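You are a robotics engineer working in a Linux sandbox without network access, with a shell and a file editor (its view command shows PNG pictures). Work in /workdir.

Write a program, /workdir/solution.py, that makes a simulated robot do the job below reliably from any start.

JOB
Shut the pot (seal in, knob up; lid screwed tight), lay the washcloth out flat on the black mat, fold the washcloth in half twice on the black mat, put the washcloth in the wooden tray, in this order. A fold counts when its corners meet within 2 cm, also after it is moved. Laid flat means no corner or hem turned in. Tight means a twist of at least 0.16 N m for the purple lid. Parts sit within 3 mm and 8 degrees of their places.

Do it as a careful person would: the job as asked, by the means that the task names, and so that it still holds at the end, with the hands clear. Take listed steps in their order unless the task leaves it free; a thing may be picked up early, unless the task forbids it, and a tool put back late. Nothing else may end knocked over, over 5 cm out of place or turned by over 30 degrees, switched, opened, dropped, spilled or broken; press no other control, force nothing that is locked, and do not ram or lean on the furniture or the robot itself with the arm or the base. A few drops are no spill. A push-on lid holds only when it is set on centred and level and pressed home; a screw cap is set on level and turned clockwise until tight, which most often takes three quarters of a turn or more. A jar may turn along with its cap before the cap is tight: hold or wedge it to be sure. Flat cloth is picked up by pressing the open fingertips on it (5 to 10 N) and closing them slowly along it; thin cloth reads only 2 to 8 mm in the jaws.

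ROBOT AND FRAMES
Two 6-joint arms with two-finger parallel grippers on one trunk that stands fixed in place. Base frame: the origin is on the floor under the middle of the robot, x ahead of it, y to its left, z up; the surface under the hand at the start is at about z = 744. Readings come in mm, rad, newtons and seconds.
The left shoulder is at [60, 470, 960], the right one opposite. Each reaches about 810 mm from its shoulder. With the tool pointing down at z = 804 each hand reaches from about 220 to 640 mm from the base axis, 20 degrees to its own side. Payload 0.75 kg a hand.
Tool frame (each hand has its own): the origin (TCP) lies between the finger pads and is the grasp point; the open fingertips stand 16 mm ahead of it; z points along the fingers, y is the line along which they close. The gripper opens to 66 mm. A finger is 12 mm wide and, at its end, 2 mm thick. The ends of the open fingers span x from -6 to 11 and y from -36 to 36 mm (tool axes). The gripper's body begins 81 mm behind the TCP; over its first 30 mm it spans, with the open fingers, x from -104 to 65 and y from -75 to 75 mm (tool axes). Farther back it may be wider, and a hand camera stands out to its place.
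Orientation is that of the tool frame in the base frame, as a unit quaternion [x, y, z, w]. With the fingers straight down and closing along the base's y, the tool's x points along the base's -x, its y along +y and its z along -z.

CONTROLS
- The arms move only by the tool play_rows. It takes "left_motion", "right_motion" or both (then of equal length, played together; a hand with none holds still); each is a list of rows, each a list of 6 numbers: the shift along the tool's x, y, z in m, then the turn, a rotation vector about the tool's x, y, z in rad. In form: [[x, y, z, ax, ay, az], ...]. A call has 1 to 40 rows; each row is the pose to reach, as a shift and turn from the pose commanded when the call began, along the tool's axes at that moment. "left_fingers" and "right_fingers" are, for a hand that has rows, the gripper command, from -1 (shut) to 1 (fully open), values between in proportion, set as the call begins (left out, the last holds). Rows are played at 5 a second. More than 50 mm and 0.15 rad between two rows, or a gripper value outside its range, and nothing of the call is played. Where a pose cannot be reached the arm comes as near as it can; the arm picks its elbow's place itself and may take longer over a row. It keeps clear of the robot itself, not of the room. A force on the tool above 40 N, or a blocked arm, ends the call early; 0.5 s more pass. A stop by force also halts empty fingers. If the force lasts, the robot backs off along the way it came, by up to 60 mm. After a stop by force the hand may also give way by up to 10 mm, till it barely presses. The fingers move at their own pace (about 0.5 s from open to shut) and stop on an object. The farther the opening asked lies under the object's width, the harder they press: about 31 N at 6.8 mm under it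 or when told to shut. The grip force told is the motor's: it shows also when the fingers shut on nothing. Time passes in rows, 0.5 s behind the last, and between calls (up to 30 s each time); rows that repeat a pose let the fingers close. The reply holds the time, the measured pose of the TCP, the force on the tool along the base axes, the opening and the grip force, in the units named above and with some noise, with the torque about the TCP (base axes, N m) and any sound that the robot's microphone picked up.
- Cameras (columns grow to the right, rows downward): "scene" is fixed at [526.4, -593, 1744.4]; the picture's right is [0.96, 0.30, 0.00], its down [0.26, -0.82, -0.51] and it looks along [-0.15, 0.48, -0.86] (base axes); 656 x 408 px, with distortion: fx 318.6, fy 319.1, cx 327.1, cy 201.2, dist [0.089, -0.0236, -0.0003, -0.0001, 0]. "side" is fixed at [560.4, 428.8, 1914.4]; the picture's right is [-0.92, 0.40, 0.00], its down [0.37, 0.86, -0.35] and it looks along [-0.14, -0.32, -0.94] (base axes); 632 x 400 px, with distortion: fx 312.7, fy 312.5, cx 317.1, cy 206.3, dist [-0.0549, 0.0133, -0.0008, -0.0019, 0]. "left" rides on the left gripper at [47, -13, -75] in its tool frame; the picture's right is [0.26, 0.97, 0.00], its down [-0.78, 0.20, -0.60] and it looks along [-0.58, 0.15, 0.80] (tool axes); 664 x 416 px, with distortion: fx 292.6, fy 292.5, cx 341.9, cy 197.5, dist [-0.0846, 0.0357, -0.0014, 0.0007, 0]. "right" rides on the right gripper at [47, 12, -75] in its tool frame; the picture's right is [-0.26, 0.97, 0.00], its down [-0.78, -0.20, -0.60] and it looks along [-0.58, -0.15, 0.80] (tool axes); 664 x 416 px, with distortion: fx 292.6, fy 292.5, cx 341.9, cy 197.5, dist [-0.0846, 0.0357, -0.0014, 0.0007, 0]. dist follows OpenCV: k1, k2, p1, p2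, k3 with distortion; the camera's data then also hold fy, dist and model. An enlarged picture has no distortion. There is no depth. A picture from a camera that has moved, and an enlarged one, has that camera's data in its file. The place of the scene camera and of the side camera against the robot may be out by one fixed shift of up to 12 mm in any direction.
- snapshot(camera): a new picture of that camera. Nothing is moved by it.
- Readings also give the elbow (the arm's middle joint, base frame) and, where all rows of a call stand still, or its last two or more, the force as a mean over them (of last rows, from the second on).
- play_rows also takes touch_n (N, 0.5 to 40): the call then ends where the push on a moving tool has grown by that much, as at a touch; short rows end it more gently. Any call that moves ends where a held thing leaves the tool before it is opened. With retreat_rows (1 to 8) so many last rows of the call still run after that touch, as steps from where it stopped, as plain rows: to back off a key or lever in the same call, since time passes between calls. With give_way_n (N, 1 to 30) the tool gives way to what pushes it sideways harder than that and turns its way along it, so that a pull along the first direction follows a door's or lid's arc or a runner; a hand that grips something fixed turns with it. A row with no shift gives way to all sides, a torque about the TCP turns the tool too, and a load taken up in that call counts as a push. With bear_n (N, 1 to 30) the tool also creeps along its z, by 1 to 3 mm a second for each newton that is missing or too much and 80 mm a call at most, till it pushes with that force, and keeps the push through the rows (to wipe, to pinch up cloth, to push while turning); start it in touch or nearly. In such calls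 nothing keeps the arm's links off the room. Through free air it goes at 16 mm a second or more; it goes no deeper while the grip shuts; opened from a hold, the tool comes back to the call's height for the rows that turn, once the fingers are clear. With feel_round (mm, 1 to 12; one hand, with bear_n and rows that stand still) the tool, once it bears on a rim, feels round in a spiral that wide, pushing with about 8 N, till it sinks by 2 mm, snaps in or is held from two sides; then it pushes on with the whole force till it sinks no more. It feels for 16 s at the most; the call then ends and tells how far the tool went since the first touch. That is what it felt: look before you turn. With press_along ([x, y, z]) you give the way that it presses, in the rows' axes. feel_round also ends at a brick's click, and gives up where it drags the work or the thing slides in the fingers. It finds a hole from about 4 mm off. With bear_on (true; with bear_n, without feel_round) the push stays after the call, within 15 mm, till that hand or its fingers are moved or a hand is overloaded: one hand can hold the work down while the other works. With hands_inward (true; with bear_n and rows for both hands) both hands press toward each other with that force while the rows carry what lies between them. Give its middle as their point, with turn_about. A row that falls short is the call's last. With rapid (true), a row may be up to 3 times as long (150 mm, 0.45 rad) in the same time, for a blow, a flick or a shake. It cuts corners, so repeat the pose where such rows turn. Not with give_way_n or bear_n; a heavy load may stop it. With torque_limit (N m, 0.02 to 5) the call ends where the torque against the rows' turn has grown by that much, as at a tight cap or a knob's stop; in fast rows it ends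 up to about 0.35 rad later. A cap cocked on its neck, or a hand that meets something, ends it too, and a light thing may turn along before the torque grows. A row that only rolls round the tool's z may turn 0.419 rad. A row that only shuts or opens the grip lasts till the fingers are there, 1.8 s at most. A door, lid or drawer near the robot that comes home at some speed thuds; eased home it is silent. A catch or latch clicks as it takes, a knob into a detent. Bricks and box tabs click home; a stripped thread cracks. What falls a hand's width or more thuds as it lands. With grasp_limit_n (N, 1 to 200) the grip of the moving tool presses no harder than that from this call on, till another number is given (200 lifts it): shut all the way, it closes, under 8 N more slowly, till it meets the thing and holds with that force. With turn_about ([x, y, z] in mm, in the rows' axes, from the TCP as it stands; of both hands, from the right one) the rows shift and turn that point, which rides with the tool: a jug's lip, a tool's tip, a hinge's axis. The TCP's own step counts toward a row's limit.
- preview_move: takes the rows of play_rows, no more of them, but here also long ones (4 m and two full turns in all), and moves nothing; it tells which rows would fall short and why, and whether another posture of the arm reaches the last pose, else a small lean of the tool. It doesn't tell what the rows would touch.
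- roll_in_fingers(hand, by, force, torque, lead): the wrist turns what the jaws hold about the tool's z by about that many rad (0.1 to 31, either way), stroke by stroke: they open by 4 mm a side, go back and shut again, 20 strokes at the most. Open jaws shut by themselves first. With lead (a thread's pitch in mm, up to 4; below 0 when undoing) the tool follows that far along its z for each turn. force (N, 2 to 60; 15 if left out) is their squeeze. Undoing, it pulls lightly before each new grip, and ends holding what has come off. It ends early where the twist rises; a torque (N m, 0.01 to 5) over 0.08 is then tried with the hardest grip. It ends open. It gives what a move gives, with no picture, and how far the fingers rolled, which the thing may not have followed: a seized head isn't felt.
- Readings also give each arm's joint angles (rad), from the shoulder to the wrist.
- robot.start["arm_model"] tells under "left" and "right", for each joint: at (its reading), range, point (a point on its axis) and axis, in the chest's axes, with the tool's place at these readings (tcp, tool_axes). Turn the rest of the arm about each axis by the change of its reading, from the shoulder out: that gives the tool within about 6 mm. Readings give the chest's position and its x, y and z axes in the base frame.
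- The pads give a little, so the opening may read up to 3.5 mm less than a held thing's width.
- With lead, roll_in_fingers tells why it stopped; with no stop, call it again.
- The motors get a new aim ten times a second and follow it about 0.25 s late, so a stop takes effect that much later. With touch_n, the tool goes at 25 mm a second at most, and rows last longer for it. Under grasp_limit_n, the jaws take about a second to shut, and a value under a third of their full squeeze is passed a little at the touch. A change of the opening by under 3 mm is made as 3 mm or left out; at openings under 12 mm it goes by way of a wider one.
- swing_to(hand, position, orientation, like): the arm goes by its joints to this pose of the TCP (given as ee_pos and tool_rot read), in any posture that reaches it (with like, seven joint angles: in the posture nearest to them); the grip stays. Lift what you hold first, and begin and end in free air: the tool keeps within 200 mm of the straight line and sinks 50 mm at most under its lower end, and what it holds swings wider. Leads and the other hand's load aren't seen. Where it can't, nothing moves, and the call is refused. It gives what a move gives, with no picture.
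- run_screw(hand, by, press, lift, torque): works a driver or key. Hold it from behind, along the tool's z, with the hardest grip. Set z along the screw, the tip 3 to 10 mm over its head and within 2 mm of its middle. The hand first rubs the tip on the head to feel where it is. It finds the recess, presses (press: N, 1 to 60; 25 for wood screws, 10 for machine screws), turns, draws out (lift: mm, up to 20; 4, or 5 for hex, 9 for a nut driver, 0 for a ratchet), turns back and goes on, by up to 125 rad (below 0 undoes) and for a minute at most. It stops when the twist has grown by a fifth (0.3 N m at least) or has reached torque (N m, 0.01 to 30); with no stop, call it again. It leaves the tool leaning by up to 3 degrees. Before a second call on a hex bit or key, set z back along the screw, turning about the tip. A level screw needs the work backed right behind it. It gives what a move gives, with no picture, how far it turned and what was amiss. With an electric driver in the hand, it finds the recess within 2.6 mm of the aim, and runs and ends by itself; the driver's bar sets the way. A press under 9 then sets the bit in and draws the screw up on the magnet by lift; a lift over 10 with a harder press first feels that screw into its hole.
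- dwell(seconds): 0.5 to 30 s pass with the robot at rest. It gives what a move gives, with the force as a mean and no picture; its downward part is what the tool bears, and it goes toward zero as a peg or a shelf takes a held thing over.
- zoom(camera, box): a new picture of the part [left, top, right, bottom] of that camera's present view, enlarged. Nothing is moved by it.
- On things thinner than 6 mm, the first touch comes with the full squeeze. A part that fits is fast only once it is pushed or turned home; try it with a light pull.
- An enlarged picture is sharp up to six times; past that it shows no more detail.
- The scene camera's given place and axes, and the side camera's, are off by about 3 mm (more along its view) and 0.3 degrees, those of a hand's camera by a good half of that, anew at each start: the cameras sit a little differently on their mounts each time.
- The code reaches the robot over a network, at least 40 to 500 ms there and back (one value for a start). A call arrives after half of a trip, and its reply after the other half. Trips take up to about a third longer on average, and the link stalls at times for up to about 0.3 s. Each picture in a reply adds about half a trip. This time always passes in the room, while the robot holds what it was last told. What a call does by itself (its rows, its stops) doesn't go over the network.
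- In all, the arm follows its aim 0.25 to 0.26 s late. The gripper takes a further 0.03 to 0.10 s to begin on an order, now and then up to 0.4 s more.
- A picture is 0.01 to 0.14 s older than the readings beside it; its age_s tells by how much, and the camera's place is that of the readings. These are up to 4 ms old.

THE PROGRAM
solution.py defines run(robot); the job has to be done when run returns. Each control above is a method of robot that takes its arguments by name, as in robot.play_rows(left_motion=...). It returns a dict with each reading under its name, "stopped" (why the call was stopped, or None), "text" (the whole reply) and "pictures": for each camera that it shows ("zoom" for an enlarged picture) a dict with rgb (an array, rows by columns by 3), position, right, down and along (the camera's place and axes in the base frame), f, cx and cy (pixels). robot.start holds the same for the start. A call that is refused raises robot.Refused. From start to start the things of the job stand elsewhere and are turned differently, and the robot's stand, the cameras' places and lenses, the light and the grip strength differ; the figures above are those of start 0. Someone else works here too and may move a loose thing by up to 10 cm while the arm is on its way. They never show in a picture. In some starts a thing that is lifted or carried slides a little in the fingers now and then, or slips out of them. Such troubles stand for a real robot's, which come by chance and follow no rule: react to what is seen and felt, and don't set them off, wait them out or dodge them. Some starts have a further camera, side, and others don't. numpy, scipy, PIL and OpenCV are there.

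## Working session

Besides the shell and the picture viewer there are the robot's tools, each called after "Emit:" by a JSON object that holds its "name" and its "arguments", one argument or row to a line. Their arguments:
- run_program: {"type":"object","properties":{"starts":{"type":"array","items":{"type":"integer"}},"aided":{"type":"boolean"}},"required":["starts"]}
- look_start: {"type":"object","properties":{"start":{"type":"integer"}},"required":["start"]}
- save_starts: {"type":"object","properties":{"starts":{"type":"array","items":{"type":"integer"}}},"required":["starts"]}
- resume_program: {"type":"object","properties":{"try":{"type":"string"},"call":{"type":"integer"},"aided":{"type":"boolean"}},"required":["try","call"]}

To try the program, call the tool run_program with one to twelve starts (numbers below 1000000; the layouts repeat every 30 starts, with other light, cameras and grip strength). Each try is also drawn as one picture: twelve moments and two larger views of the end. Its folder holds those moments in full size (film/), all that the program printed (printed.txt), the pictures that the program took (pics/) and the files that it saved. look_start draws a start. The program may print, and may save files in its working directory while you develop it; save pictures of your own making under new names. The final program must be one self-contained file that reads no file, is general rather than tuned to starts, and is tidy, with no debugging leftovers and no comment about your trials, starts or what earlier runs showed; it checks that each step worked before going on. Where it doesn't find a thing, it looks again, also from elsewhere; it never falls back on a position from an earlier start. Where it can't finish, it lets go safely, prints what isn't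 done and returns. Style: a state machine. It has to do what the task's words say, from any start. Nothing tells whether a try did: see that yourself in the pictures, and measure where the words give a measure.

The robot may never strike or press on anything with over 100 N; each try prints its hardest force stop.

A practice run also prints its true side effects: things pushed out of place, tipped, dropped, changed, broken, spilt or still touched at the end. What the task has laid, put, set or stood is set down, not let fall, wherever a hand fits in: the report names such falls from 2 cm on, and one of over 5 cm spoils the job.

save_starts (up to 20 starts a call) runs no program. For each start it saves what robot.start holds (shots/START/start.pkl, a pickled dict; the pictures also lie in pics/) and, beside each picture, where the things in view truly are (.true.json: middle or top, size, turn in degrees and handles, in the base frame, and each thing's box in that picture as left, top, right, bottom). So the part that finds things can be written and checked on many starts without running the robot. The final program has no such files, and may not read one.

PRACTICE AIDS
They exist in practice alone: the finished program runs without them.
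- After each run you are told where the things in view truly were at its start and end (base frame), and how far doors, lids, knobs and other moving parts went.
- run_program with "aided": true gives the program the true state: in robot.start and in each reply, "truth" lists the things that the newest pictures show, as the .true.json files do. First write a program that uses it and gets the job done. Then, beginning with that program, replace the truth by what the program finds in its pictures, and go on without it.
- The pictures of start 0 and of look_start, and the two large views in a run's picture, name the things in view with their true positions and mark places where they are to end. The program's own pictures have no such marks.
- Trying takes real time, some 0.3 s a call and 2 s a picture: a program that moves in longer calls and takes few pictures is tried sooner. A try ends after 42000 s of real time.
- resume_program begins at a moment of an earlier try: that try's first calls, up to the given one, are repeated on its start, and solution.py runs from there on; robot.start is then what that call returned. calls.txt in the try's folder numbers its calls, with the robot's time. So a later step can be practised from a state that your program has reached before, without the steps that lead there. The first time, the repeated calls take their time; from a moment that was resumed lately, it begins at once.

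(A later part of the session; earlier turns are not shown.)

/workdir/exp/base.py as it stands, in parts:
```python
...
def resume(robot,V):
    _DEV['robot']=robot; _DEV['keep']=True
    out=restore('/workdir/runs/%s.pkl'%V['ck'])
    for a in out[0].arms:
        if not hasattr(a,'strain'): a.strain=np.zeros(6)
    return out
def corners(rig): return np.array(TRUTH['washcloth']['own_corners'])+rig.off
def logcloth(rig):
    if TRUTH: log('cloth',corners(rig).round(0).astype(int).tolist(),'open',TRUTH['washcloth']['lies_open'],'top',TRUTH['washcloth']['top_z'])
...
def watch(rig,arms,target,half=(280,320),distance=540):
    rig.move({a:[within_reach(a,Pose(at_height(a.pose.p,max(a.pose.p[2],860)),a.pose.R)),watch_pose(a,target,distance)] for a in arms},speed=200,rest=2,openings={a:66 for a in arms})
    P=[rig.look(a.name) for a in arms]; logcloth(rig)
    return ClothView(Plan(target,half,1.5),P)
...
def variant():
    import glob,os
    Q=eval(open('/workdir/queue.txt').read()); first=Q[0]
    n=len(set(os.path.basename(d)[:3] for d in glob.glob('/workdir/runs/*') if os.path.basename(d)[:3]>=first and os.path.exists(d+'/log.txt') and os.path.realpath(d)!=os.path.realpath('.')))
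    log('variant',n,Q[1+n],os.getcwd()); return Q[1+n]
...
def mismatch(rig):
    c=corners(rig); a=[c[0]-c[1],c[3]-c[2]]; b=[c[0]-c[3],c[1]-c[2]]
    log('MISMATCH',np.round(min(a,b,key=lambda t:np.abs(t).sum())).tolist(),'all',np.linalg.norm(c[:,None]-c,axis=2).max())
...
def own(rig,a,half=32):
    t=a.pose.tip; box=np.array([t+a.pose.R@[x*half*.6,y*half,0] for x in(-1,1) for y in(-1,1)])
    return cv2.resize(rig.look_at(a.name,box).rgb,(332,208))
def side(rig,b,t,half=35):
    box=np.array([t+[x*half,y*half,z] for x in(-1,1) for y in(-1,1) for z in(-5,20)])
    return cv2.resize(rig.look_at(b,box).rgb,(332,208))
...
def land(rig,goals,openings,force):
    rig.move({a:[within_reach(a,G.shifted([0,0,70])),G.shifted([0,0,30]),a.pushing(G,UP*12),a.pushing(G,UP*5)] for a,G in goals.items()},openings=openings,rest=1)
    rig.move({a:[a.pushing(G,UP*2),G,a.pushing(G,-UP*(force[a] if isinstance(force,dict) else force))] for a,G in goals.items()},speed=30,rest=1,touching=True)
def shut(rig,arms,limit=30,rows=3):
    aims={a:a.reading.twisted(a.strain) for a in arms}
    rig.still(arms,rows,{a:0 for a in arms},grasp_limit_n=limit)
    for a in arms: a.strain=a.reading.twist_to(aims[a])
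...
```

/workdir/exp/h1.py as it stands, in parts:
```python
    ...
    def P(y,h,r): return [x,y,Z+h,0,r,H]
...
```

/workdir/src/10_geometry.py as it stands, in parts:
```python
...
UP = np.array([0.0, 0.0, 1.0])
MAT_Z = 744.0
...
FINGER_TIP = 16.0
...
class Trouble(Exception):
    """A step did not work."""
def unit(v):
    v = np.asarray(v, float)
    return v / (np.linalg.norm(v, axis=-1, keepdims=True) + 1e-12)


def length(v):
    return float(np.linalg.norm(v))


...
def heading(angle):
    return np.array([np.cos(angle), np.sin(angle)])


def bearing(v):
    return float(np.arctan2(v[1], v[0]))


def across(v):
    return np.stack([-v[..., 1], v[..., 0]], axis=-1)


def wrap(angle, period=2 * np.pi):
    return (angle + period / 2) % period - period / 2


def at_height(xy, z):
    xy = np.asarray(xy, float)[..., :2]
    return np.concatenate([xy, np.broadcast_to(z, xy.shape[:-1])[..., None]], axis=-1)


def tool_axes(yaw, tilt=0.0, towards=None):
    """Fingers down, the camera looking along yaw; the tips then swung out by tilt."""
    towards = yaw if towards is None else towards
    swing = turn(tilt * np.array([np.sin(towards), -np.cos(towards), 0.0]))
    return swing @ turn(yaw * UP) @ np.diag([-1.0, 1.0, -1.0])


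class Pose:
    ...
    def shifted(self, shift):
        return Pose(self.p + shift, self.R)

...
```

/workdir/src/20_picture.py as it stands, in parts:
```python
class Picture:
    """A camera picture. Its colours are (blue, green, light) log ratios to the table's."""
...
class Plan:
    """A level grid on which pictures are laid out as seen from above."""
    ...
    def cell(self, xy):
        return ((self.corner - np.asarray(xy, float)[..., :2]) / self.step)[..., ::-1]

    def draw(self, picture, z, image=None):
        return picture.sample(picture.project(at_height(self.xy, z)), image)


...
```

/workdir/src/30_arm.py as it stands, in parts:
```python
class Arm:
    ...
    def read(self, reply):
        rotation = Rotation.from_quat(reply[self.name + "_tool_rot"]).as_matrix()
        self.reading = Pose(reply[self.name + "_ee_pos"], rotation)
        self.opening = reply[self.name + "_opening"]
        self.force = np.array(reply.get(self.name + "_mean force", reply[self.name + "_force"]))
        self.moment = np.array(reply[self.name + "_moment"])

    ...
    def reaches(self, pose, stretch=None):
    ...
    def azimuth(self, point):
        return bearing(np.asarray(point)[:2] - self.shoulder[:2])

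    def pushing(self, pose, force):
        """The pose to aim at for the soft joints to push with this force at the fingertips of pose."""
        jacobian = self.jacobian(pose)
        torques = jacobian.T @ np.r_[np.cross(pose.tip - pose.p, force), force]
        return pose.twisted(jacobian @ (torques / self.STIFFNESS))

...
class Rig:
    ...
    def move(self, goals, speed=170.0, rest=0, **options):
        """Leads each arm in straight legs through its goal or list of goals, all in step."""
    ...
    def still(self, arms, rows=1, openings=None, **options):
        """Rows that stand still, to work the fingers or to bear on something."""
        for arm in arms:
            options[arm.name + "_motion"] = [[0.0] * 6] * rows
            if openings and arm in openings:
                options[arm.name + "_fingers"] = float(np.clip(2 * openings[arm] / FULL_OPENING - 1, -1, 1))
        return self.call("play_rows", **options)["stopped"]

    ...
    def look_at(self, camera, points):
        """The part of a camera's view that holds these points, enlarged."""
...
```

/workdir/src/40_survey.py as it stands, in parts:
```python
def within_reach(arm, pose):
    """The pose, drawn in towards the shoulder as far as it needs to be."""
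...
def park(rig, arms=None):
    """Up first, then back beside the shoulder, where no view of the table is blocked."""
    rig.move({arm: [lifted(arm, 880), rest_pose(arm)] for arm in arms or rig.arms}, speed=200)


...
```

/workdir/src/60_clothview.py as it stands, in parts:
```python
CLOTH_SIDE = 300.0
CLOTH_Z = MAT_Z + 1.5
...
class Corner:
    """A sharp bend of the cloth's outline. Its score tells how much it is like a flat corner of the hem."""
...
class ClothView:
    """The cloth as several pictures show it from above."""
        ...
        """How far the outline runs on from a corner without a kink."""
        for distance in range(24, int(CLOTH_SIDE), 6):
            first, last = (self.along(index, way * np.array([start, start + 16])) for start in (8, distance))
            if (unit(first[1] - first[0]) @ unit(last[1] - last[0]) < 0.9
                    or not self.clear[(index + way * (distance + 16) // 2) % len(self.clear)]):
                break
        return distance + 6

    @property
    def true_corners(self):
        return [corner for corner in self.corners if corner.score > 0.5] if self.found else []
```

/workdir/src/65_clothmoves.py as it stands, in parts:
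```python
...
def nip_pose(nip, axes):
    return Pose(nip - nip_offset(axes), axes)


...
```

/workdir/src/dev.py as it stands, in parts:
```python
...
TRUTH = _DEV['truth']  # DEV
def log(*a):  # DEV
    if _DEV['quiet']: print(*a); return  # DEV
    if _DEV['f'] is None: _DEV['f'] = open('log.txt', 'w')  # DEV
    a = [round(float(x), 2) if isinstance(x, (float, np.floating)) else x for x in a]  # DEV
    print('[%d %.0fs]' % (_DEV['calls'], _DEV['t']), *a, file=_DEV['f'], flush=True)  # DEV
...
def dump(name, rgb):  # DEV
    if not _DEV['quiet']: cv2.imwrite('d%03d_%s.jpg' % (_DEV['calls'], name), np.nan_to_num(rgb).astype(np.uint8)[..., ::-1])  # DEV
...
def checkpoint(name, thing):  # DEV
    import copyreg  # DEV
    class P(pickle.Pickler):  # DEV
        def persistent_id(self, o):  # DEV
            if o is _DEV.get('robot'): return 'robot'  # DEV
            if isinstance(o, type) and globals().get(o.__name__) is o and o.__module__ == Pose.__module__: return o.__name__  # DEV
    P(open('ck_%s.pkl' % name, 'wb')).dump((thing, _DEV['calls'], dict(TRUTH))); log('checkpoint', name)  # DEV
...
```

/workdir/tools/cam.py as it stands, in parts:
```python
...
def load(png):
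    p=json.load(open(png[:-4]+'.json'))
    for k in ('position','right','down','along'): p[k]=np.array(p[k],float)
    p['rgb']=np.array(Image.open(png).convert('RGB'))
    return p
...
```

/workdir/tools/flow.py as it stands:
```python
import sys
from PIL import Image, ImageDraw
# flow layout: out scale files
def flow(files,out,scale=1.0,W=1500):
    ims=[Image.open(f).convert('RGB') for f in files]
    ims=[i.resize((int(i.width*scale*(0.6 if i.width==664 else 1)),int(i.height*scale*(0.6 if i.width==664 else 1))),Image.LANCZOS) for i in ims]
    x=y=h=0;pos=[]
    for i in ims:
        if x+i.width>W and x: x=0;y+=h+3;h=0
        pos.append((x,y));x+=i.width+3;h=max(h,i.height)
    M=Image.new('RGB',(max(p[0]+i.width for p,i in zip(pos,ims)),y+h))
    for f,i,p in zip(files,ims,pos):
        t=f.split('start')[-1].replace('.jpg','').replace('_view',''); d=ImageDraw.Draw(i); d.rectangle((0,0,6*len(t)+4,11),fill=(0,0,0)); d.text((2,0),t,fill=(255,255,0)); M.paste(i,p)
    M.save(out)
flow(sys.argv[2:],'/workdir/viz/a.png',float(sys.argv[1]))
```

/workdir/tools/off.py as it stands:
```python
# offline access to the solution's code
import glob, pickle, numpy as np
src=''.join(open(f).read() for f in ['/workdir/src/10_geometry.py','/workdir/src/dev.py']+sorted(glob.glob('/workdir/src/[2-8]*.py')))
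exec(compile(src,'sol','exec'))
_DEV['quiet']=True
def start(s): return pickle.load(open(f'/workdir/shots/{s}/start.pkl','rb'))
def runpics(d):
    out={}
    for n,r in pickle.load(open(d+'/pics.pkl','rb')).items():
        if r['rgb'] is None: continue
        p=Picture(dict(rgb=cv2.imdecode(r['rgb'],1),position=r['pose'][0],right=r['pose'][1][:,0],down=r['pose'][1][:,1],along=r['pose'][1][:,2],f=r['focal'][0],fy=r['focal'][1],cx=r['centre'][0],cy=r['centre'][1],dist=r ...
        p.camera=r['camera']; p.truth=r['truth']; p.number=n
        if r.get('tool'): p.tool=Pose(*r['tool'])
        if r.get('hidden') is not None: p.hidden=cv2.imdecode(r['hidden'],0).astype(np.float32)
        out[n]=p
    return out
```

View /workdir/viz/a.png

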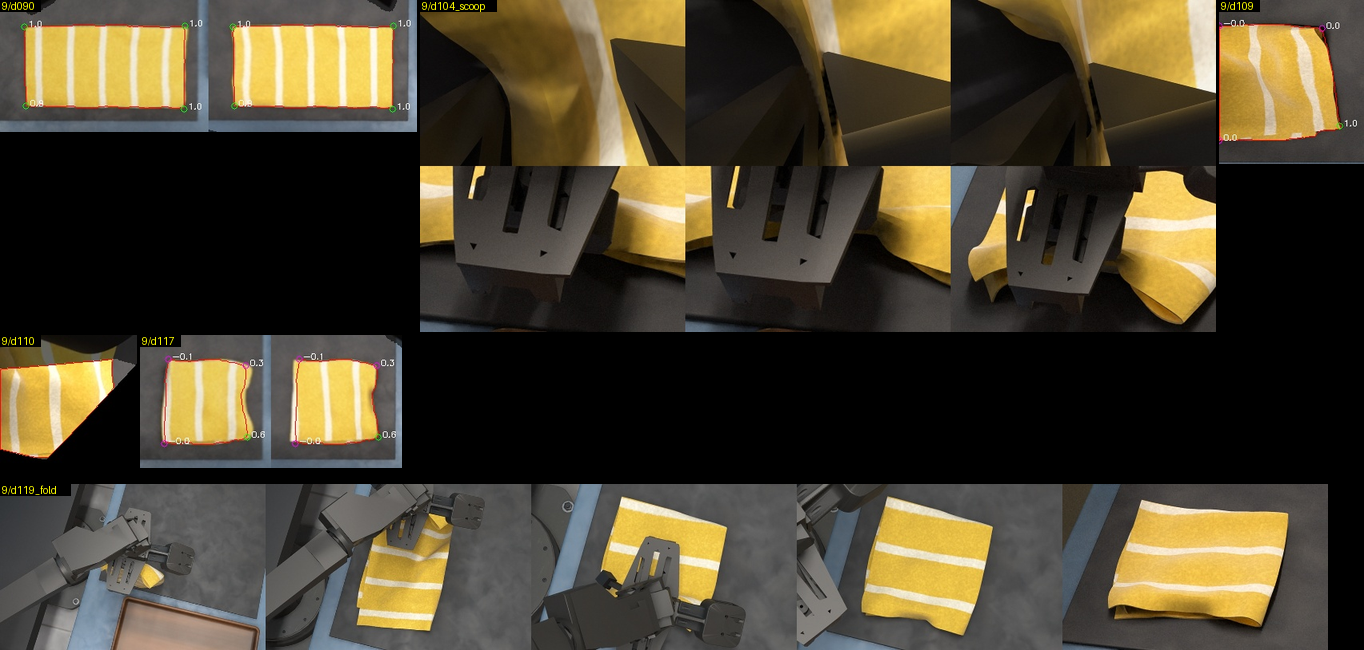

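```bash
cd /workdir
cat > /tmp/st.py <<'E'
import sys; sys.path.insert(0,'/workdir/tools')
from off import *
import json,collections
C=collections.Counter()
for s in range(30):
    t={x['name']:x for x in (lambda j: j if isinstance(j,list) else j.get('things',j))(json.load(open(glob.glob(f'/workdir/shots/{s}/pics/*scene.true.json')[0])))}
    C[tuple(t['black mat']['top'][:2])]+=1
print(sorted(C.items()))
st=start(0); ims=[]
for z in (760,800,830):
    plan=Plan([60,0],[330,760],2.5); a=[]
    for c in('scene','side'):
        p=Picture(st['pictures'][c]); a.append(np.nan_to_num(plan.draw(p,z,p.rgb.astype(np.float32))).mean(2))
    im=np.dstack([a[0],a[1],a[1]]); im=(255*(im/255)**.5).astype(np.uint8).copy()
    for x in (100,200): r=int(plan.cell([x,0])[1]); im[r,::6]=(0,255,0)
    ims.append(im)
cv2.imwrite('/workdir/viz/a.png',np.vstack(ims)[...,::-1])
E
python3 /tmp/st.py
```

```text
[((440.0, 0.0), 2), ((440.0, 100.0), 1), ((490.0, 0.0), 5), ((490.0, 50.0), 9), ((490.0, 100.0), 1), ((540.0, 0.0), 10), ((590.0, 0.0), 1), ((590.0, 50.0), 1)]
```

View /workdir/viz/a.png

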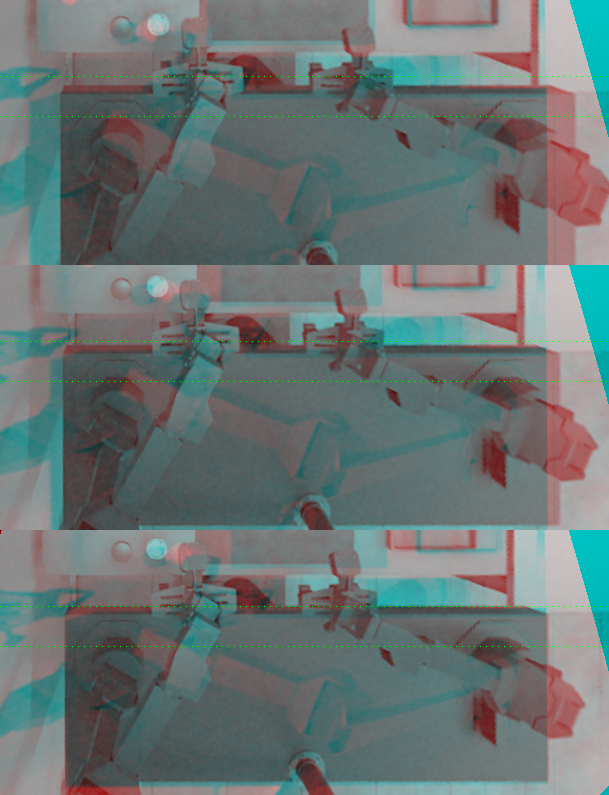

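```bash
cd /workdir
python3 - <<'E'
s=open('src/60_clothview.py').read()
s=s.replace('''    @property
    def true_corners(self):''','''    def corner_towards(self, direction):
        return Corner(self, int(np.argmax(self.outline @ direction)))

    @property
    def true_corners(self):''').replace("CLOTH_SIDE = 300.0","CLOTH_SIDE = 296.0")
open('src/60_clothview.py','w').write(s)
E
cat > src/70_hand.py <<'E'
def stance(nip, z, yaw, lean=(0.0, 0.0)):
    """Where a hand's nip is, over the mat; which way its camera looks; which way, and how far, its fingers point out."""
    return np.r_[nip[:2], z, yaw, lean]


class Hand:
    """An arm that pinches and carries cloth, led by stances."""

    def __init__(self, arm):
        self.arm = arm
        self.stance = None
        self.nip = np.array([2.5, 0.0, FINGER_TIP])

    @property
    def place(self):
        pose = self.arm.pose
        return pose.p + pose.R @ self.nip

    def exact_pose(self, stance, nip):
        axes = tool_axes(stance[3], length(stance[4:]), bearing(stance[4:]))
        return Pose(stance[:3] + MAT_Z * UP - axes @ nip, axes)

    def pose(self, stance):
        """The stance's pose, leaning out further and at last drawn in as reach demands."""
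        outward = heading(self.arm.azimuth(stance))
        for drawn in np.arange(0, 200, 8):
            for lean in np.arange(0, 1.55 - stance[4:] @ outward, 0.03):
                pose = self.exact_pose(stance + np.r_[-drawn * outward, 0, 0, lean * outward], self.nip)
                if self.arm.reaches(pose, self.arm.STRETCH - 5):
                    return pose
        raise Trouble(f"the {self.arm.name} hand cannot carry the cloth there")

    def plan_pinch(self, place, yaws, freedom=0.3):
        """The stance with both fingertips level at place, near one of these yaws; None if out of reach."""
        choices = []
        for yaw in yaws:
            for change in np.arange(-freedom, freedom + 0.01, 0.1):
                for tilt in np.arange(0.0, 0.85, 0.04):
                    choice = stance(place, 0.5, yaw + change, tilt * heading(yaw + change))
                    if self.arm.reaches(self.exact_pose(choice, lowest_nip(tilt))):
                        choices.append((tilt ** 2 + 2 * change ** 2, len(choices), choice))
                        break
        return min(choices)[2] if choices else None


def lowest_nip(tilt):
    """Where the fingertips meet the table, in the tool frame: at their lower corner if the hand leans."""
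    return np.array([2.5 + 7 * min(tilt / 0.25, 1.0), 0.0, FINGER_TIP])


class Hands:
    """What both hands do with cloth."""

    PRESS = 6.0
    HOLDS = 0.6

    def __init__(self, rig):
        self.rig = rig
        self.left, self.right = self.both = Hand(rig.left), Hand(rig.right)

    def pinch(self, stances, opening):
        """Presses the open fingertips down at each hand's stance and shuts them."""
        if any(choice is None for choice in stances.values()):
            raise Trouble("the cloth is out of reach")
        goals = {}
        for hand, choice in stances.items():
            hand.stance, hand.nip = choice, lowest_nip(length(choice[4:]))
            goals[hand.arm] = hand.exact_pose(choice, hand.nip)
        rig = self.rig
        rig.move({arm: [within_reach(arm, goal.shifted(70 * UP)), goal.shifted(30 * UP),
                        arm.pushing(goal, 12 * UP), arm.pushing(goal, 5 * UP)] for arm, goal in goals.items()},
                 openings={arm: opening for arm in goals}, rest=1)
        rig.move({arm: [arm.pushing(goal, 2 * UP), goal, arm.pushing(goal, -self.PRESS * UP)]
                  for arm, goal in goals.items()}, speed=30, rest=1, touching=True)
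        for hand in stances: log("  landed", hand.arm.name, "off", hand.place - hand.stance[:3] - MAT_Z * UP, "yaw", np.degrees(hand.stance[3]), "tilt", np.degrees(length(hand.stance[4:])), hand.arm.force)  # DEV
        rig.shut(list(goals), 30)
        for hand in stances: log("  shut", hand.arm.name, hand.arm.opening, "off", hand.place - hand.stance[:3] - MAT_Z * UP, hand.arm.force)  # DEV

    def carry(self, tracks, speed=150.0, rest=1):
        """Leads the hands, in step, through their lists of stances."""
        legs = {hand: [hand.stance] + track for hand, track in tracks.items()}
        goals = {hand.arm: [] for hand in tracks}
        for k in range(len(next(iter(tracks.values())))):
            steps = max(max(length(leg[k + 1][:3] - leg[k][:3]) / 60, length(leg[k + 1][3:] - leg[k][3:]) / 0.4)
                        for leg in legs.values())
            for hand, leg in legs.items():
                goals[hand.arm] += [hand.pose(s) for s in np.linspace(leg[k], leg[k + 1], int(steps) + 2)[1:]]
                hand.stance = leg[k + 1]
        stopped = self.rig.move(goals, speed=speed, rest=rest)
        for hand in tracks: log("  carried", hand.arm.name, hand.arm.opening, hand.place - MAT_Z * UP, "off", hand.place - hand.stance[:3] - MAT_Z * UP, "tilt", np.degrees(np.arccos(-hand.arm.pose.R[2, 2])))  # DEV
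        if stopped or any(hand.arm.opening < self.HOLDS for hand in tracks):
            raise Trouble("the cloth slipped or the hand was stopped")

    def release(self, hands, opening=26.0):
        """Opens the fingers and lifts them off the cloth."""
        arms = [hand.arm for hand in hands]
        self.rig.still(arms, 2, {arm: opening for arm in arms})
        self.rig.move({arm: within_reach(arm, arm.pose.shifted(55 * UP)) for arm in arms}, speed=80)
E
cat > exp/h2.py <<'E'
D=lambda a,b: unit([a,b])
def scene_view(rig,centre,half):
    box=np.array([[centre[0]+a*half[0],centre[1]+b*half[1],744] for a in(-1,1) for b in(-1,1)])
    v=ClothView(Plan(centre,half,1.),[rig.look_at('scene',box)]); logcloth(rig); return v
def cerr(rig,p): return np.linalg.norm(corners(rig)[:,:2]-p,axis=1).min()
def shot(rig,film,p,half=90,cams=('scene',)):
    for c in cams: film.append(side(rig,c,at_height(p,p[2] if len(p)>2 else 744),half))
    logcloth(rig)
def fold1(rig,mat,H,V):
    v=watch(rig,rig.arms,mat.place([-40,-30]))
    N={h:v.corner_towards([-1,h.arm.side]).place for h in H.both}; F={h:v.corner_towards([1,h.arm.side]).place for h in H.both}
    ahead=unit(sum(F.values())-sum(N.values())); a=bearing(ahead); left=across(ahead)
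    inw={h:unit(ahead-h.arm.side*left) for h in H.both}
    H.pinch({h:h.plan_pinch(N[h]+10*inw[h],[a-h.arm.side*2.356],0.1) for h in H.both},34)
    xf=max(mat.centre[0]-55,470); W=length(H.left.stance[:2]-H.right.stance[:2]); yc=(H.left.stance[1]+H.right.stance[1])/2
    def S(h,x,z,yaw): return stance([x,yc+h.arm.side*W/2],z,-h.arm.side*yaw)
    H.carry({h:[h.stance+[0,0,25,0,0,0],S(h,xf-235,110,1.7)] for h in H.both},speed=100,rest=2)
    v=scene_view(rig,[xf,yc],[130,220]); F={h:v.corner_towards([1,h.arm.side]).place for h in H.both}; log('far',F.values(),[cerr(rig,p) for p in F.values()])
    left=unit(F[H.left]-F[H.right]); ahead=-across(left); a=bearing(ahead); T={}
    for h in H.both:
        e=stance(F[h]-6*unit(ahead+h.arm.side*left),8,a-h.arm.side*.785); s=h.stance; T[h]=[]
        for k,z in((.35,128),(.6,112),(.82,72),(.95,35),(1,8)):
            q=s+(e-s)*k; q[2]=z; T[h].append(q)
    H.carry(T,speed=110,rest=2); film=[]
    for h in H.both: shot(rig,film,h.place,45)
    H.release(H.both); v=watch(rig,rig.arms,[xf-74,yc]); mismatch(rig); dump('fold1',np.hstack(film))
    return v
def fold2(rig,mat,H,V,v):
    L,R=H.both; film=[]
    FR,NR,FL,NL=[v.corner_towards(d).place for d in([1,-1],[-1,-1],[1,1],[-1,1])]
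    left=unit(FL+NL-FR-NR); ahead=-across(left); a=bearing(ahead)
    dr,dl=V['dr'],V['dl']
    H.pinch({R:R.plan_pinch(FR+dr*unit(left-ahead),[a-.785])},V['wr']); film.append(own(rig,R.arm,30)); logcloth(rig)
    H.pinch({L:L.plan_pinch(NR+dl*unit(left+ahead),[a-.785])},V['wl']); film.append(own(rig,L.arm,30)); logcloth(rig)
    xs={h:h.stance[0] for h in H.both}; yt=max(mat.centre[1]-190,min(FR[1],-110))
    lean={L:.75*heading(-.55),R:np.zeros(2)}
    def S(h,y,z): return stance([xs[h],y],z,-.785,lean[h])
    H.carry({h:[h.stance+[0,0,30,0,0,0]] for h in H.both},speed=60); shot(rig,film,(L.place+R.place)/2,70)
    H.carry({h:[S(h,yt+10,150),S(h,yt-10,305),S(h,yt-20,285)] for h in H.both},speed=130,rest=3); shot(rig,film,(L.place+R.place)/2-130*UP,140)
    H.carry({h:[S(h,yt+60,235),S(h,yt+195,130)] for h in H.both},speed=110,rest=2); xc=(xs[L]+xs[R])/2; shot(rig,film,np.array([xc,yt+90,790]),110)
    v=scene_view(rig,[xc,yt+10],[140,90]); T={R:v.corner_towards([1,-1]).place,L:v.corner_towards([-1,-1]).place}; log('tail',T.values(),cerr(rig,T[R]))
    ahead=unit(T[R]-T[L]); left=across(ahead); a=bearing(ahead)
    E={R:stance(T[R]+V['er']*unit(left-ahead),9,a-.785),L:stance(T[L]+V['el']*unit(left+ahead),13,a-.785,lean[L]*.8)}; P={}
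    for h in H.both:
        s=h.stance; P[h]=[]
        for k,z in((.3,130),(.58,110),(.82,70),(.95,35),(1,E[h][2])):
            q=s+(E[h]-s)*k; q[2]=z; P[h].append(q)
    H.carry(P,speed=100,rest=2); shot(rig,film,(L.place+R.place)/2,70)
    H.release(H.both); v=watch(rig,rig.arms,[xc,yt+74]); mismatch(rig); shot(rig,film,np.array([xc,yt+74]),70); dump('fold2',np.vstack([np.hstack(film[:4]),np.hstack(film[4:]+film[:1])]))
    return v
def tray(rig,mat,H,V,v):
    R=H.right; film=[]; park(rig,[rig.left])
    FR,NR,FL,NL=[v.corner_towards(d).place for d in([1,-1],[-1,-1],[1,1],[-1,1])]
    left=unit(FL+NL-FR-NR); ahead=-across(left); a=bearing(ahead)
    H.pinch({R:R.plan_pinch(FR+V['d4']*unit(left-ahead),[a-.785])},66); film.append(own(rig,R.arm,30)); logcloth(rig)
    H.carry({R:[R.stance+[0,0,30,0,0,0]]},speed=60); shot(rig,film,R.place,60)
    t=TRUTH['cloth tray']; C=(np.array(t['top'])+rig.off)[:2]; b=wrap(np.radians(t['yaw']),np.pi/2)-.785; d=heading(b)
    def S(k,z): return stance(C+k*d,z,b)
    H.carry({R:[R.stance+[-25,25,110,0,0,0],R.stance+[-50,50,215,0,0,0],S(-130,245),S(-125,200)]},speed=130,rest=3); shot(rig,film,R.place-90*UP,110)
    H.carry({R:[S(-70,165),S(10,95),S(70,35),S(85,8)]},speed=90,rest=2); shot(rig,film,C,110)
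    H.release([R],40); park(rig,[rig.right]); shot(rig,film,C,110,('scene','side')); mismatch(rig); dump('tray',np.vstack([np.hstack(film[:3]),np.hstack(film[3:])]))
def main(robot):
    V=variant(); rig,mat=resume(robot,V); H=Hands(rig)
    if V['start']==1: v=fold1(rig,mat,H,V); checkpoint('fold1',(rig,mat,v))
    else: v=watch(rig,rig.arms,mat.place([-110,-60]))
    if V['start']<=2: v=fold2(rig,mat,H,V,v); checkpoint('fold2',(rig,mat,v))
    tray(rig,mat,H,V,v)
E
sed -i 's/^    return out$/    return out[:2]/' exp/base.py
cat > queue.txt <<'E'
['035',dict(ck='010_start9/ck_flat',start=1,dr=15,wr=58,dl=12,wl=34,er=15,el=8,d4=20)]
E
./mk exp/base.py exp/h2.py
```

```text
(no output)
```

Emit:
{"name": "resume_program", "arguments": {
  "try": "010_start9",
  "call": 65,
  "aided": true
}}

```text
start 9: the program ran to its end; ended at 171 s after 7 calls; force stops 0; side effects: washcloth is still touched; picture: runs/035_start9/film.png
truly, at the start (base frame, mm): body butter pot middle [306.0, 319.0, 766.0], turned -93.0 degrees; white seal middle [394.0, 351.0, 746.0], turned 6.0 degrees; purple lid middle [368.0, 487.0, 750.0], turned 169.0 degrees; washcloth middle [550.0, 413.0, 762.0], its own corners [[563.0, 410.0, 741.0], [593.0, 322.0, 746.0], [496.0, 465.0, 741.0], [568.0, 547.0, 744.0]], 24% lying open; black mat top [490.0, 50.0, 744.0], turned -90.0 degrees; cloth tray top [534.0, -301.0, 746.0], turned -90.0 degrees
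truly, at the end (base frame, mm): body butter pot middle [306.0, 319.0, 766.0], turned -93.0 degrees; white seal middle [394.0, 351.0, 746.0], turned 6.0 degrees; purple lid middle [368.0, 487.0, 750.0], turned 169.0 degrees; washcloth middle [436.0, 0.0, 748.0], its own corners [[573.0, -149.0, 754.0], [311.0, -128.0, 779.0], [299.0, 149.0, 748.0], [588.0, 144.0, 751.0]], 98% lying open; black mat top [490.0, 50.0, 744.0], turned -90.0 degrees; cloth tray top [534.0, -301.0, 746.0], turned -90.0 degrees; wooden tray middle [534.0, -301.0, 754.0], turned -90.0 degrees
EXC
```

```bash
cd /workdir && W=200 ./lg 035 && python3 tools/flow.py 0.75 runs/035_start9/d*.jpg
```

```text
== 035
[68 156s] cloth [[594, -141, 754], [319, -134, 745], [308, 150, 758], [598, 155, 750]] open 0.97 top 759.0
[70 163s]   landed left off [ 0.9 -0.5  1.2] yaw -135.83 tilt 0.0 [ 1.9 -1.  12.4]
[70 163s]   landed right off [0.8 2.7 1.6] yaw 134.15 tilt 0.0 [ 1.4  2.3 10.8]
[71 169s]   shut left 2.9 off [0.3 0.1 1.2] [ 0.   0.9 13.9]
[71 169s]   shut right 2.2 off [2.6 2.2 1.7] [ 1.2  2.  10.4]
[72 171s]    stopped: stopped in row 3 (left hand): the held thing left the tool; the commanded pose is now the measured one
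[72 171s]   carried left 0.0 [308.2 141.8  35.3] off [ 73.2   0.4 -74.7] tilt 0.19
[72 171s]   carried right 2.1 [ 308.7 -125.6   36. ] off [ 73.7   0.3 -74. ] tilt 0.43
[72 171s] Traceback (most recent call last):
  File "solution.py", line 1387, in run
    try: main(robot)
         ~~~~^^^^^^^
  File "solution.py", line 1579, in main
                        ~~~~~^^^^^^^^^^^^^
  File "solution.py", line 1532, in fold1
    H.carry({h:[h.stance+[0,0,25,0,0,0],S(h,xf-235,110,1.7)] for h in H.both},speed=100,rest=2)
    ~~~~~~~^^^^^^^^^^^^^^^^^^^^^^^^^^^^^^^^^^^^^^^^^^^^^^^^^^^^^^^^^^^^^^^^^^^^^^^^^^^^^^^^^^^^
  File "solution.py", line 1334, in carry
    raise Trouble("the cloth slipped or the hand was stopped")
<run_path>.Trouble: the cloth slipped or the hand was stopped

[72 171s] real seconds 379.71
```

View /workdir/viz/a.png

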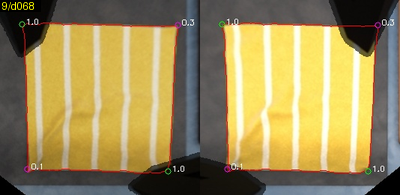

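```bash
cd /workdir && ls runs/035_start9/film runs/035_start9/pics; cat runs/035_start9/calls.txt | tail -9 | cut -c1-150; python3 - <<'E'
import sys; sys.path.insert(0,'/workdir/tools')
from off import *
P=runpics('/workdir/runs/035_start9'); ims=[]
for n,p in P.items():
    for c in ([308,150],[319,-134]):
        ims.append(np.nan_to_num(Plan(c,45,.35).draw(p,745,p.rgb.astype(np.float32))).astype(np.uint8))
cv2.imwrite('viz/a.png',np.hstack(ims)[...,::-1])
E
```

```text
runs/035_start9/film:
00_0s.png
01_14s.png
02_28s.png
03_42s.png
04_60s.png
05_74s.png
06_84s.png
07_101s.png
08_118s.png
09_133s.png
10_153s.png
11_171s.png

runs/035_start9/pics:
085_right.json
085_right.png
087_left.json
087_left.png
088_right.json
088_right.png
64 153.7 s snapshot
65 154.1 s snapshot
66 155.8 s play_rows
67 156.1 s snapshot
68 156.6 s snapshot
69 161.2 s play_rows
70 163.0 s play_rows
71 169.3 s play_rows
72 171.3 s play_rows
```

View /workdir/viz/a.png

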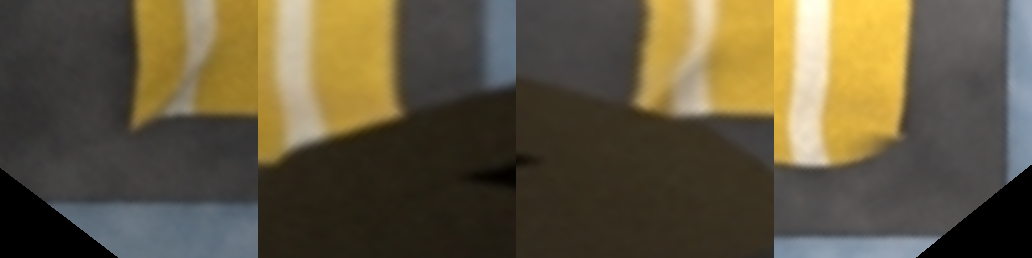

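```bash
cd /workdir
python3 - <<'E'
s=open('src/70_hand.py').read()
s=s.replace("def plan_pinch(self, place, yaws, freedom=0.3):","def plan_pinch(self, place, yaws, freedom=0.3, least_tilt=0.0):").replace("np.arange(0.0, 0.85, 0.04)","np.arange(least_tilt, 0.9, 0.04)")
open('src/70_hand.py','w').write(s)
s=open('exp/h2.py').read()
a=s.index('def fold1'); b=s.index('def main')
s=s[:a]+'''def fold2(rig,mat,H,V,v):
    L,R=H.both; film=[]
    FR,NR,FL,NL=[v.corner_towards(d).place for d in([1,-1],[-1,-1],[1,1],[-1,1])]
    left=unit(FL+NL-FR-NR); ahead=-across(left); a=bearing(ahead)
    dr,dl=V['dr'],V['dl']
    H.pinch({R:R.plan_pinch(NR+dr*unit(left+ahead),[a+.785],least_tilt=V['tr'])},V['wr']); film.append(own(rig,R.arm,30)); logcloth(rig)
    H.pinch({L:L.plan_pinch(FR+dl*unit(left-ahead),[a-.785])},V['wl']); film.append(own(rig,L.arm,30)); logcloth(rig)
    first={h:h.stance for h in H.both}; yt=-60
    def S(h,y,z): return np.r_[first[h][0],y,z,first[h][3:]]
    H.carry({h:[h.stance+[0,0,30,0,0,0]] for h in H.both},speed=60); shot(rig,film,(L.place+R.place)/2,70)
    H.carry({h:[S(h,yt-20,150),S(h,yt-10,305),S(h,yt-20,285)] for h in H.both},speed=130,rest=3); shot(rig,film,(L.place+R.place)/2-130*UP,140)
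    H.carry({h:[S(h,yt+60,235),S(h,yt+195,130)] for h in H.both},speed=110,rest=2); xc=(first[L][0]+first[R][0])/2; shot(rig,film,np.array([xc,yt+90,790]),110)
    v=scene_view(rig,[xc,yt+10],[140,90]); T={L:v.corner_towards([1,-1]).place,R:v.corner_towards([-1,-1]).place}; log('tail',T.values(),cerr(rig,T[R]))
    ahead=unit(T[L]-T[R]); left=across(ahead); a=bearing(ahead)
    E={R:stance(T[R]+V['er']*unit(left+ahead),7,a+.785,first[R][4:]),L:stance(T[L]+V['el']*unit(left-ahead),7,a-.785,first[L][4:]*.8)}; P={}
    for h in H.both:
        s=h.stance; P[h]=[]
        for k,z in((.3,130),(.58,110),(.82,70),(.95,35),(1,E[h][2])):
            q=s+(E[h]-s)*k; q[2]=z; P[h].append(q)
    H.carry(P,speed=100,rest=2); shot(rig,film,(L.place+R.place)/2,70)
    H.release(H.both); v=watch(rig,rig.arms,[xc,yt+74]); mismatch(rig); shot(rig,film,np.array([xc,yt+74]),70); dump('fold2',np.vstack([np.hstack(film[:4]),np.hstack(film[4:]+film[:1])]))
    return v
def tray(rig,mat,H,V,v):
    R=H.right; film=[]; park(rig,[rig.left])
    FR,NR,FL,NL=[v.corner_towards(d).place for d in([1,-1],[-1,-1],[1,1],[-1,1])]
    left=unit(FL+NL-FR-NR); ahead=-across(left); a=bearing(ahead)
    H.pinch({R:R.plan_pinch(NR+V['d4']*unit(left+ahead),[a+.785],least_tilt=V['t4'])},66); film.append(own(rig,R.arm,30)); logcloth(rig)
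    H.carry({R:[R.stance+[0,0,30,0,0,0]]},speed=60); shot(rig,film,R.place,60)
    t=TRUTH['cloth tray']; C=(np.array(t['top'])+rig.off)[:2]; b=wrap(np.radians(t['yaw']),np.pi/2)+.785; d=-heading(b)
    def S(k,z,t): return stance(C+k*d,z,b,-t*d)
    s=R.stance
    H.carry({R:[s+[25,25,110,0,0,0],stance(s[:2]+50,225,b,-.9*d),S(-130,245,.9),S(-125,200,.9)]},speed=130,rest=3); shot(rig,film,R.place-90*UP,110)
    H.carry({R:[S(-70,165,.7),S(10,95,.5),S(70,35,.2),S(85,8,0)]},speed=90,rest=2); shot(rig,film,C,110)
    H.release([R],40); park(rig,[rig.right]); shot(rig,film,C,110,('scene','side')); mismatch(rig); dump('tray',np.vstack([np.hstack(film[:3]),np.hstack(film[3:])]))
'''+s[b:]
open('exp/h3.py','w').write(s)
E
cat > queue.txt <<'E'
['036',dict(ck='014_start9/ck_fold1',start=2,dr=15,wr=58,tr=.6,dl=15,wl=58,er=15,el=15,d4=20,t4=0)]
E
./mk exp/base.py exp/h3.py
```

```text
(no output)
```

Emit:
{"name": "resume_program", "arguments": {
  "try": "014_start9",
  "call": 87,
  "aided": true
}}

```text
start 9: the program ran to its end; ended at 188 s after 3 calls; force stops 0; side effects: none; picture: runs/036_start9/film.png
truly, at the start (base frame, mm): body butter pot middle [306.0, 319.0, 766.0], turned -93.0 degrees; white seal middle [394.0, 351.0, 746.0], turned 6.0 degrees; purple lid middle [368.0, 487.0, 750.0], turned 169.0 degrees; washcloth middle [550.0, 413.0, 762.0], its own corners [[563.0, 410.0, 741.0], [593.0, 322.0, 746.0], [496.0, 465.0, 741.0], [568.0, 547.0, 744.0]], 24% lying open; black mat top [490.0, 50.0, 744.0], turned -90.0 degrees; cloth tray top [534.0, -301.0, 746.0], turned -90.0 degrees
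truly, at the end (base frame, mm): body butter pot middle [306.0, 319.0, 766.0], turned -93.0 degrees; white seal middle [394.0, 351.0, 746.0], turned 6.0 degrees; purple lid middle [368.0, 487.0, 750.0], turned 169.0 degrees; washcloth middle [377.0, 11.0, 747.0], its own corners [[306.0, -134.0, 747.0], [306.0, -136.0, 745.0], [307.0, 157.0, 749.0], [307.0, 153.0, 753.0]], 50% lying open; black mat top [490.0, 50.0, 744.0], turned -90.0 degrees; cloth tray top [534.0, -301.0, 746.0], turned -90.0 degrees
EXC
```

```bash
cd /workdir && W=200 ./lg 036 && python3 tools/flow.py 0.75 runs/036_start9/d*.jpg
```

```text
== 036
[90 186s] cloth [[309, -138, 747], [309, -140, 745], [310, 153, 749], [310, 149, 753]] open 0.5 top 755.0
[90 186s] Traceback (most recent call last):
  File "solution.py", line 1387, in run
    try: main(robot)
         ~~~~^^^^^^^
  File "solution.py", line 1562, in main
                        ~~~~~^^^^^^^^^^^^^^^
  File "solution.py", line 1529, in fold2
    H.pinch({R:R.plan_pinch(NR+dr*unit(left+ahead),[a+.785],least_tilt=V['tr'])},V['wr']); film.append(own(rig,R.arm,30)); logcloth(rig)
    ~~~~~~~^^^^^^^^^^^^^^^^^^^^^^^^^^^^^^^^^^^^^^^^^^^^^^^^^^^^^^^^^^^^^^^^^^^^^^^^^^^^^^
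  File "solution.py", line 1306, in pinch
    raise Trouble("the cloth is out of reach")
<run_path>.Trouble: the cloth is out of reach

[90 186s] real seconds 3.4
```

View /workdir/viz/a.png

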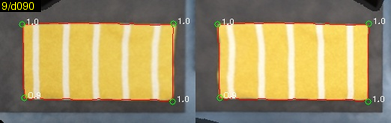

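```bash
cd /workdir
python3 - <<'E'
s=open('exp/h2.py').read()
s=s.replace('''    H.pinch({h:h.plan_pinch(N[h]+10*inw[h]''','''    if V.get('iron'):
        for d in (12,28):
            G={h.arm:nip_pose(at_height(N[h]+d*inw[h],745.5),tool_axes(a-h.arm.side*.785)) for h in H.both}
            land(rig,G,{k:0 for k in G},8); rig.move({k:g.shifted(25*UP) for k,g in G.items()})
        v=watch(rig,rig.arms,mat.place([-60,-30])); N={h:v.corner_towards([-1,h.arm.side]).place for h in H.both}
    H.pinch({h:h.plan_pinch(N[h]+10*inw[h]''')
open('exp/h2.py','w').write(s)
E
cat > queue.txt <<'E'
['037',dict(ck='010_start9/ck_flat',start=1,iron=1,dr=15,wr=58,dl=12,wl=34,er=15,el=8,d4=20)]
E
./mk exp/base.py exp/h2.py
```

```text
(no output)
```

Emit:
{"name": "resume_program", "arguments": {
  "try": "010_start9",
  "call": 65,
  "aided": true
}}

```text
start 9: the program ran to its end; ended at 274 s after 64 calls; force stops 0; side effects: none; picture: runs/037_start9/film.png
truly, at the start (base frame, mm): body butter pot middle [306.0, 319.0, 766.0], turned -93.0 degrees; white seal middle [394.0, 351.0, 746.0], turned 6.0 degrees; purple lid middle [368.0, 487.0, 750.0], turned 169.0 degrees; washcloth middle [550.0, 413.0, 762.0], its own corners [[563.0, 410.0, 741.0], [593.0, 322.0, 746.0], [496.0, 465.0, 741.0], [568.0, 547.0, 744.0]], 24% lying open; black mat top [490.0, 50.0, 744.0], turned -90.0 degrees; cloth tray top [534.0, -301.0, 746.0], turned -90.0 degrees
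truly, at the end (base frame, mm): body butter pot middle [306.0, 319.0, 766.0], turned -93.0 degrees; white seal middle [394.0, 351.0, 746.0], turned 6.0 degrees; purple lid middle [368.0, 487.0, 750.0], turned 169.0 degrees; washcloth middle [513.0, -258.0, 760.0], its own corners [[594.0, -380.0, 759.0], [601.0, -372.0, 760.0], [498.0, -158.0, 745.0], [475.0, -166.0, 745.0]], 32% lying open; black mat top [490.0, 50.0, 744.0], turned -90.0 degrees; cloth tray top [534.0, -301.0, 746.0], turned -90.0 degrees; wooden tray middle [534.0, -301.0, 754.0], turned -90.0 degrees
```

```bash
cd /workdir && W=170 ./lg 037 | grep -v '^  \|^   '; python3 tools/flow.py 0.75 runs/037_start9/d*.jpg
```

```text
== 037
[68 156s] cloth [[594, -141, 754], [319, -134, 745], [308, 150, 758], [598, 155, 750]] open 0.97 top 759.0
[77 172s] cloth [[594, -141, 755], [314, -145, 745], [302, 148, 750], [598, 155, 750]] open 0.98 top 756.0
[79 179s]   landed left off [ 0.8 -2.6  0.8] yaw -135.77 tilt 0.0 [ 1.2 -2.3 13.1]
[79 179s]   landed right off [-1.   2.   1.9] yaw 134.2 tilt 0.0 [-2.   0.8 14.1]
[80 181s]   shut left 1.7 off [ 2.5 -3.6  1.4] [ 1.9 -2.5  9.3]
[80 181s]   shut right 1.7 off [0.5 3.2 1.9] [ 1.9  3.  11.9]
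[81 183s]   carried left 1.7 [235.1 139.6 111.2] off [ 0.1 -3.5  1.2] tilt 0.49
[81 183s]   carried right 1.5 [ 233.8 -132.4  109.2] off [-1.2  4.  -0.8] tilt 0.35
[82 183s] cloth [[464, -154, 755], [236, -138, 850], [237, 140, 856], [477, 138, 751]] open 0.83 top 861.0
[82 183s] far dict_values([array([478.9, 143.4]), array([ 467.6, -153.2])]) [np.float64(5.7295271517798385), np.float64(3.5527405789042388)]
[83 189s]   carried left 1.7 [464.8 130.8   4.6] off [-9.8 -8.5 -3.4] tilt 0.63
[83 189s]   carried right 1.5 [ 454.3 -143.2    4.9] off [-9.2  5.6 -3.1] tilt 0.89
[84 189s] cloth [[466, -156, 750], [450, -146, 747], [464, 132, 750], [477, 138, 747]] open 0.5 top 759.0
[85 189s] cloth [[466, -156, 750], [451, -146, 747], [464, 132, 750], [477, 138, 747]] open 0.5 top 759.0
[90 197s] cloth [[465, -156, 752], [455, -144, 756], [473, 134, 751], [476, 138, 750]] open 0.51 top 759.0
[90 197s] MISMATCH [[10.0, -12.0, -4.0], [3.0, 4.0, -1.0]] all 294.21
[92 205s]   landed right off [-0.8  1.4  0.7] yaw -46.75 tilt 0.0 [-0.4  0.3  9.5]
[93 207s]   shut right 2.0 off [-1.2  1.   0.6] [ 0.6  1.2 10.2]
[94 207s] cloth [[454, -145, 760], [448, -134, 766], [476, 130, 751], [479, 131, 750]] open 0.48 top 769.0
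[96 214s]   landed left off [ 2.1 -1.6  2.6] yaw -52.48 tilt 32.09 [  5.5 -11.2   9.5]
[97 215s]   shut left 2.0 off [12.5  6.2  2.7] [ 2.7 -1.2 12.1]
[98 215s] cloth [[454, -145, 760], [448, -134, 766], [476, 130, 751], [479, 131, 750]] open 0.48 top 769.0
[99 218s]   carried left 1.8 [ 338.7 -143.    23.4] off [ 4.   2.9 -7.1] tilt 33.34
[99 218s]   carried right 2.0 [ 455.5 -148.6   24.9] off [-3.3  0.9 -5.6] tilt 0.85
[100 218s] cloth [[452, -145, 784], [447, -134, 791], [477, 128, 751], [480, 129, 750]] open 0.47 top 792.0
[101 223s]   carried left 1.8 [ 337.1 -159.2  292.2] off [2.4 4.8 7.2] tilt 58.45
[101 223s]   carried right 2.0 [ 455.8 -163.6  289.9] off [-3.   0.5  4.9] tilt 3.68
[102 223s] cloth [[452, -160, 1047], [446, -150, 1055], [493, -122, 788], [485, -123, 783]] open 0.09 top 1055.0
[103 227s]   carried left 1.8 [333.4  49.  129.7] off [-1.4 -2.  -0.3] tilt 42.62
[103 227s]   carried right 2.0 [452.8  55.3 126.3] off [-6.   4.4 -3.7] tilt 27.14
[104 227s] cloth [[445, 52, 883], [437, 59, 891], [489, -62, 745], [460, -82, 745]] open 0.32 top 891.0
[105 227s] tail dict_values([array([462.4, -94.7]), array([ 353.8, -107.9])]) 12.83
[106 232s]   carried left 1.8 [ 354.8 -105.    14.8] off [-4.  -3.3  1.8] tilt 34.42
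[106 232s]   carried right 2.0 [462.7 -89.9  12.9] off [12.1 -4.5  3.9] tilt 0.99
[107 232s] cloth [[458, -88, 772], [451, -80, 782], [489, -62, 745], [460, -81, 745]] open 0.26 top 782.0
[112 240s] cloth [[457, -99, 767], [464, -89, 771], [489, -62, 745], [461, -82, 745]] open 0.27 top 772.0
[112 240s] MISMATCH [[-7.0, -10.0, -4.0], [-28.0, -20.0, 0.0]] all 53.64
[113 240s] cloth [[457, -99, 767], [464, -89, 771], [489, -62, 745], [461, -82, 745]] open 0.27 top 772.0
[116 251s]   landed right off [3.  1.7 2.8] yaw -37.96 tilt 0.0 [ 4.   3.1 13.2]
[117 253s]   shut right 3.9 off [1.  2.4 2.9] [ 2.1  1.9 13.6]
[118 253s] cloth [[451, -91, 773], [453, -88, 767], [489, -62, 745], [459, -85, 745]] open 0.24 top 779.0
[119 255s]   carried right 3.6 [445.6 -87.1  27.5] off [-2.6  1.6 -3. ] tilt 0.35
[120 255s] cloth [[448, -91, 797], [450, -89, 792], [489, -62, 745], [459, -89, 745]] open 0.25 top 803.0
[121 262s]   carried right 3.6 [ 447.8 -218.   201.5] off [-0.9 -1.3  1.5] tilt 0.53
[122 262s] cloth [[451, -222, 969], [453, -220, 964], [476, -152, 752], [469, -160, 749]] open 0.16 top 976.0
[123 267s]   carried right 3.6 [ 595.2 -364.     6.4] off [-2.1  1.1 -1.6] tilt 0.57
[124 267s] cloth [[597, -366, 775], [598, -364, 770], [501, -162, 745], [478, -171, 746]] open 0.29 top 783.0
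[129 273s] cloth [[597, -384, 759], [604, -376, 760], [501, -162, 745], [478, -170, 745]] open 0.32 top 783.0
[129 273s] MISMATCH [[-7.0, -8.0, -1.0], [-23.0, -8.0, 0.0]] all 245.26
[129 273s] real seconds 411.39
```

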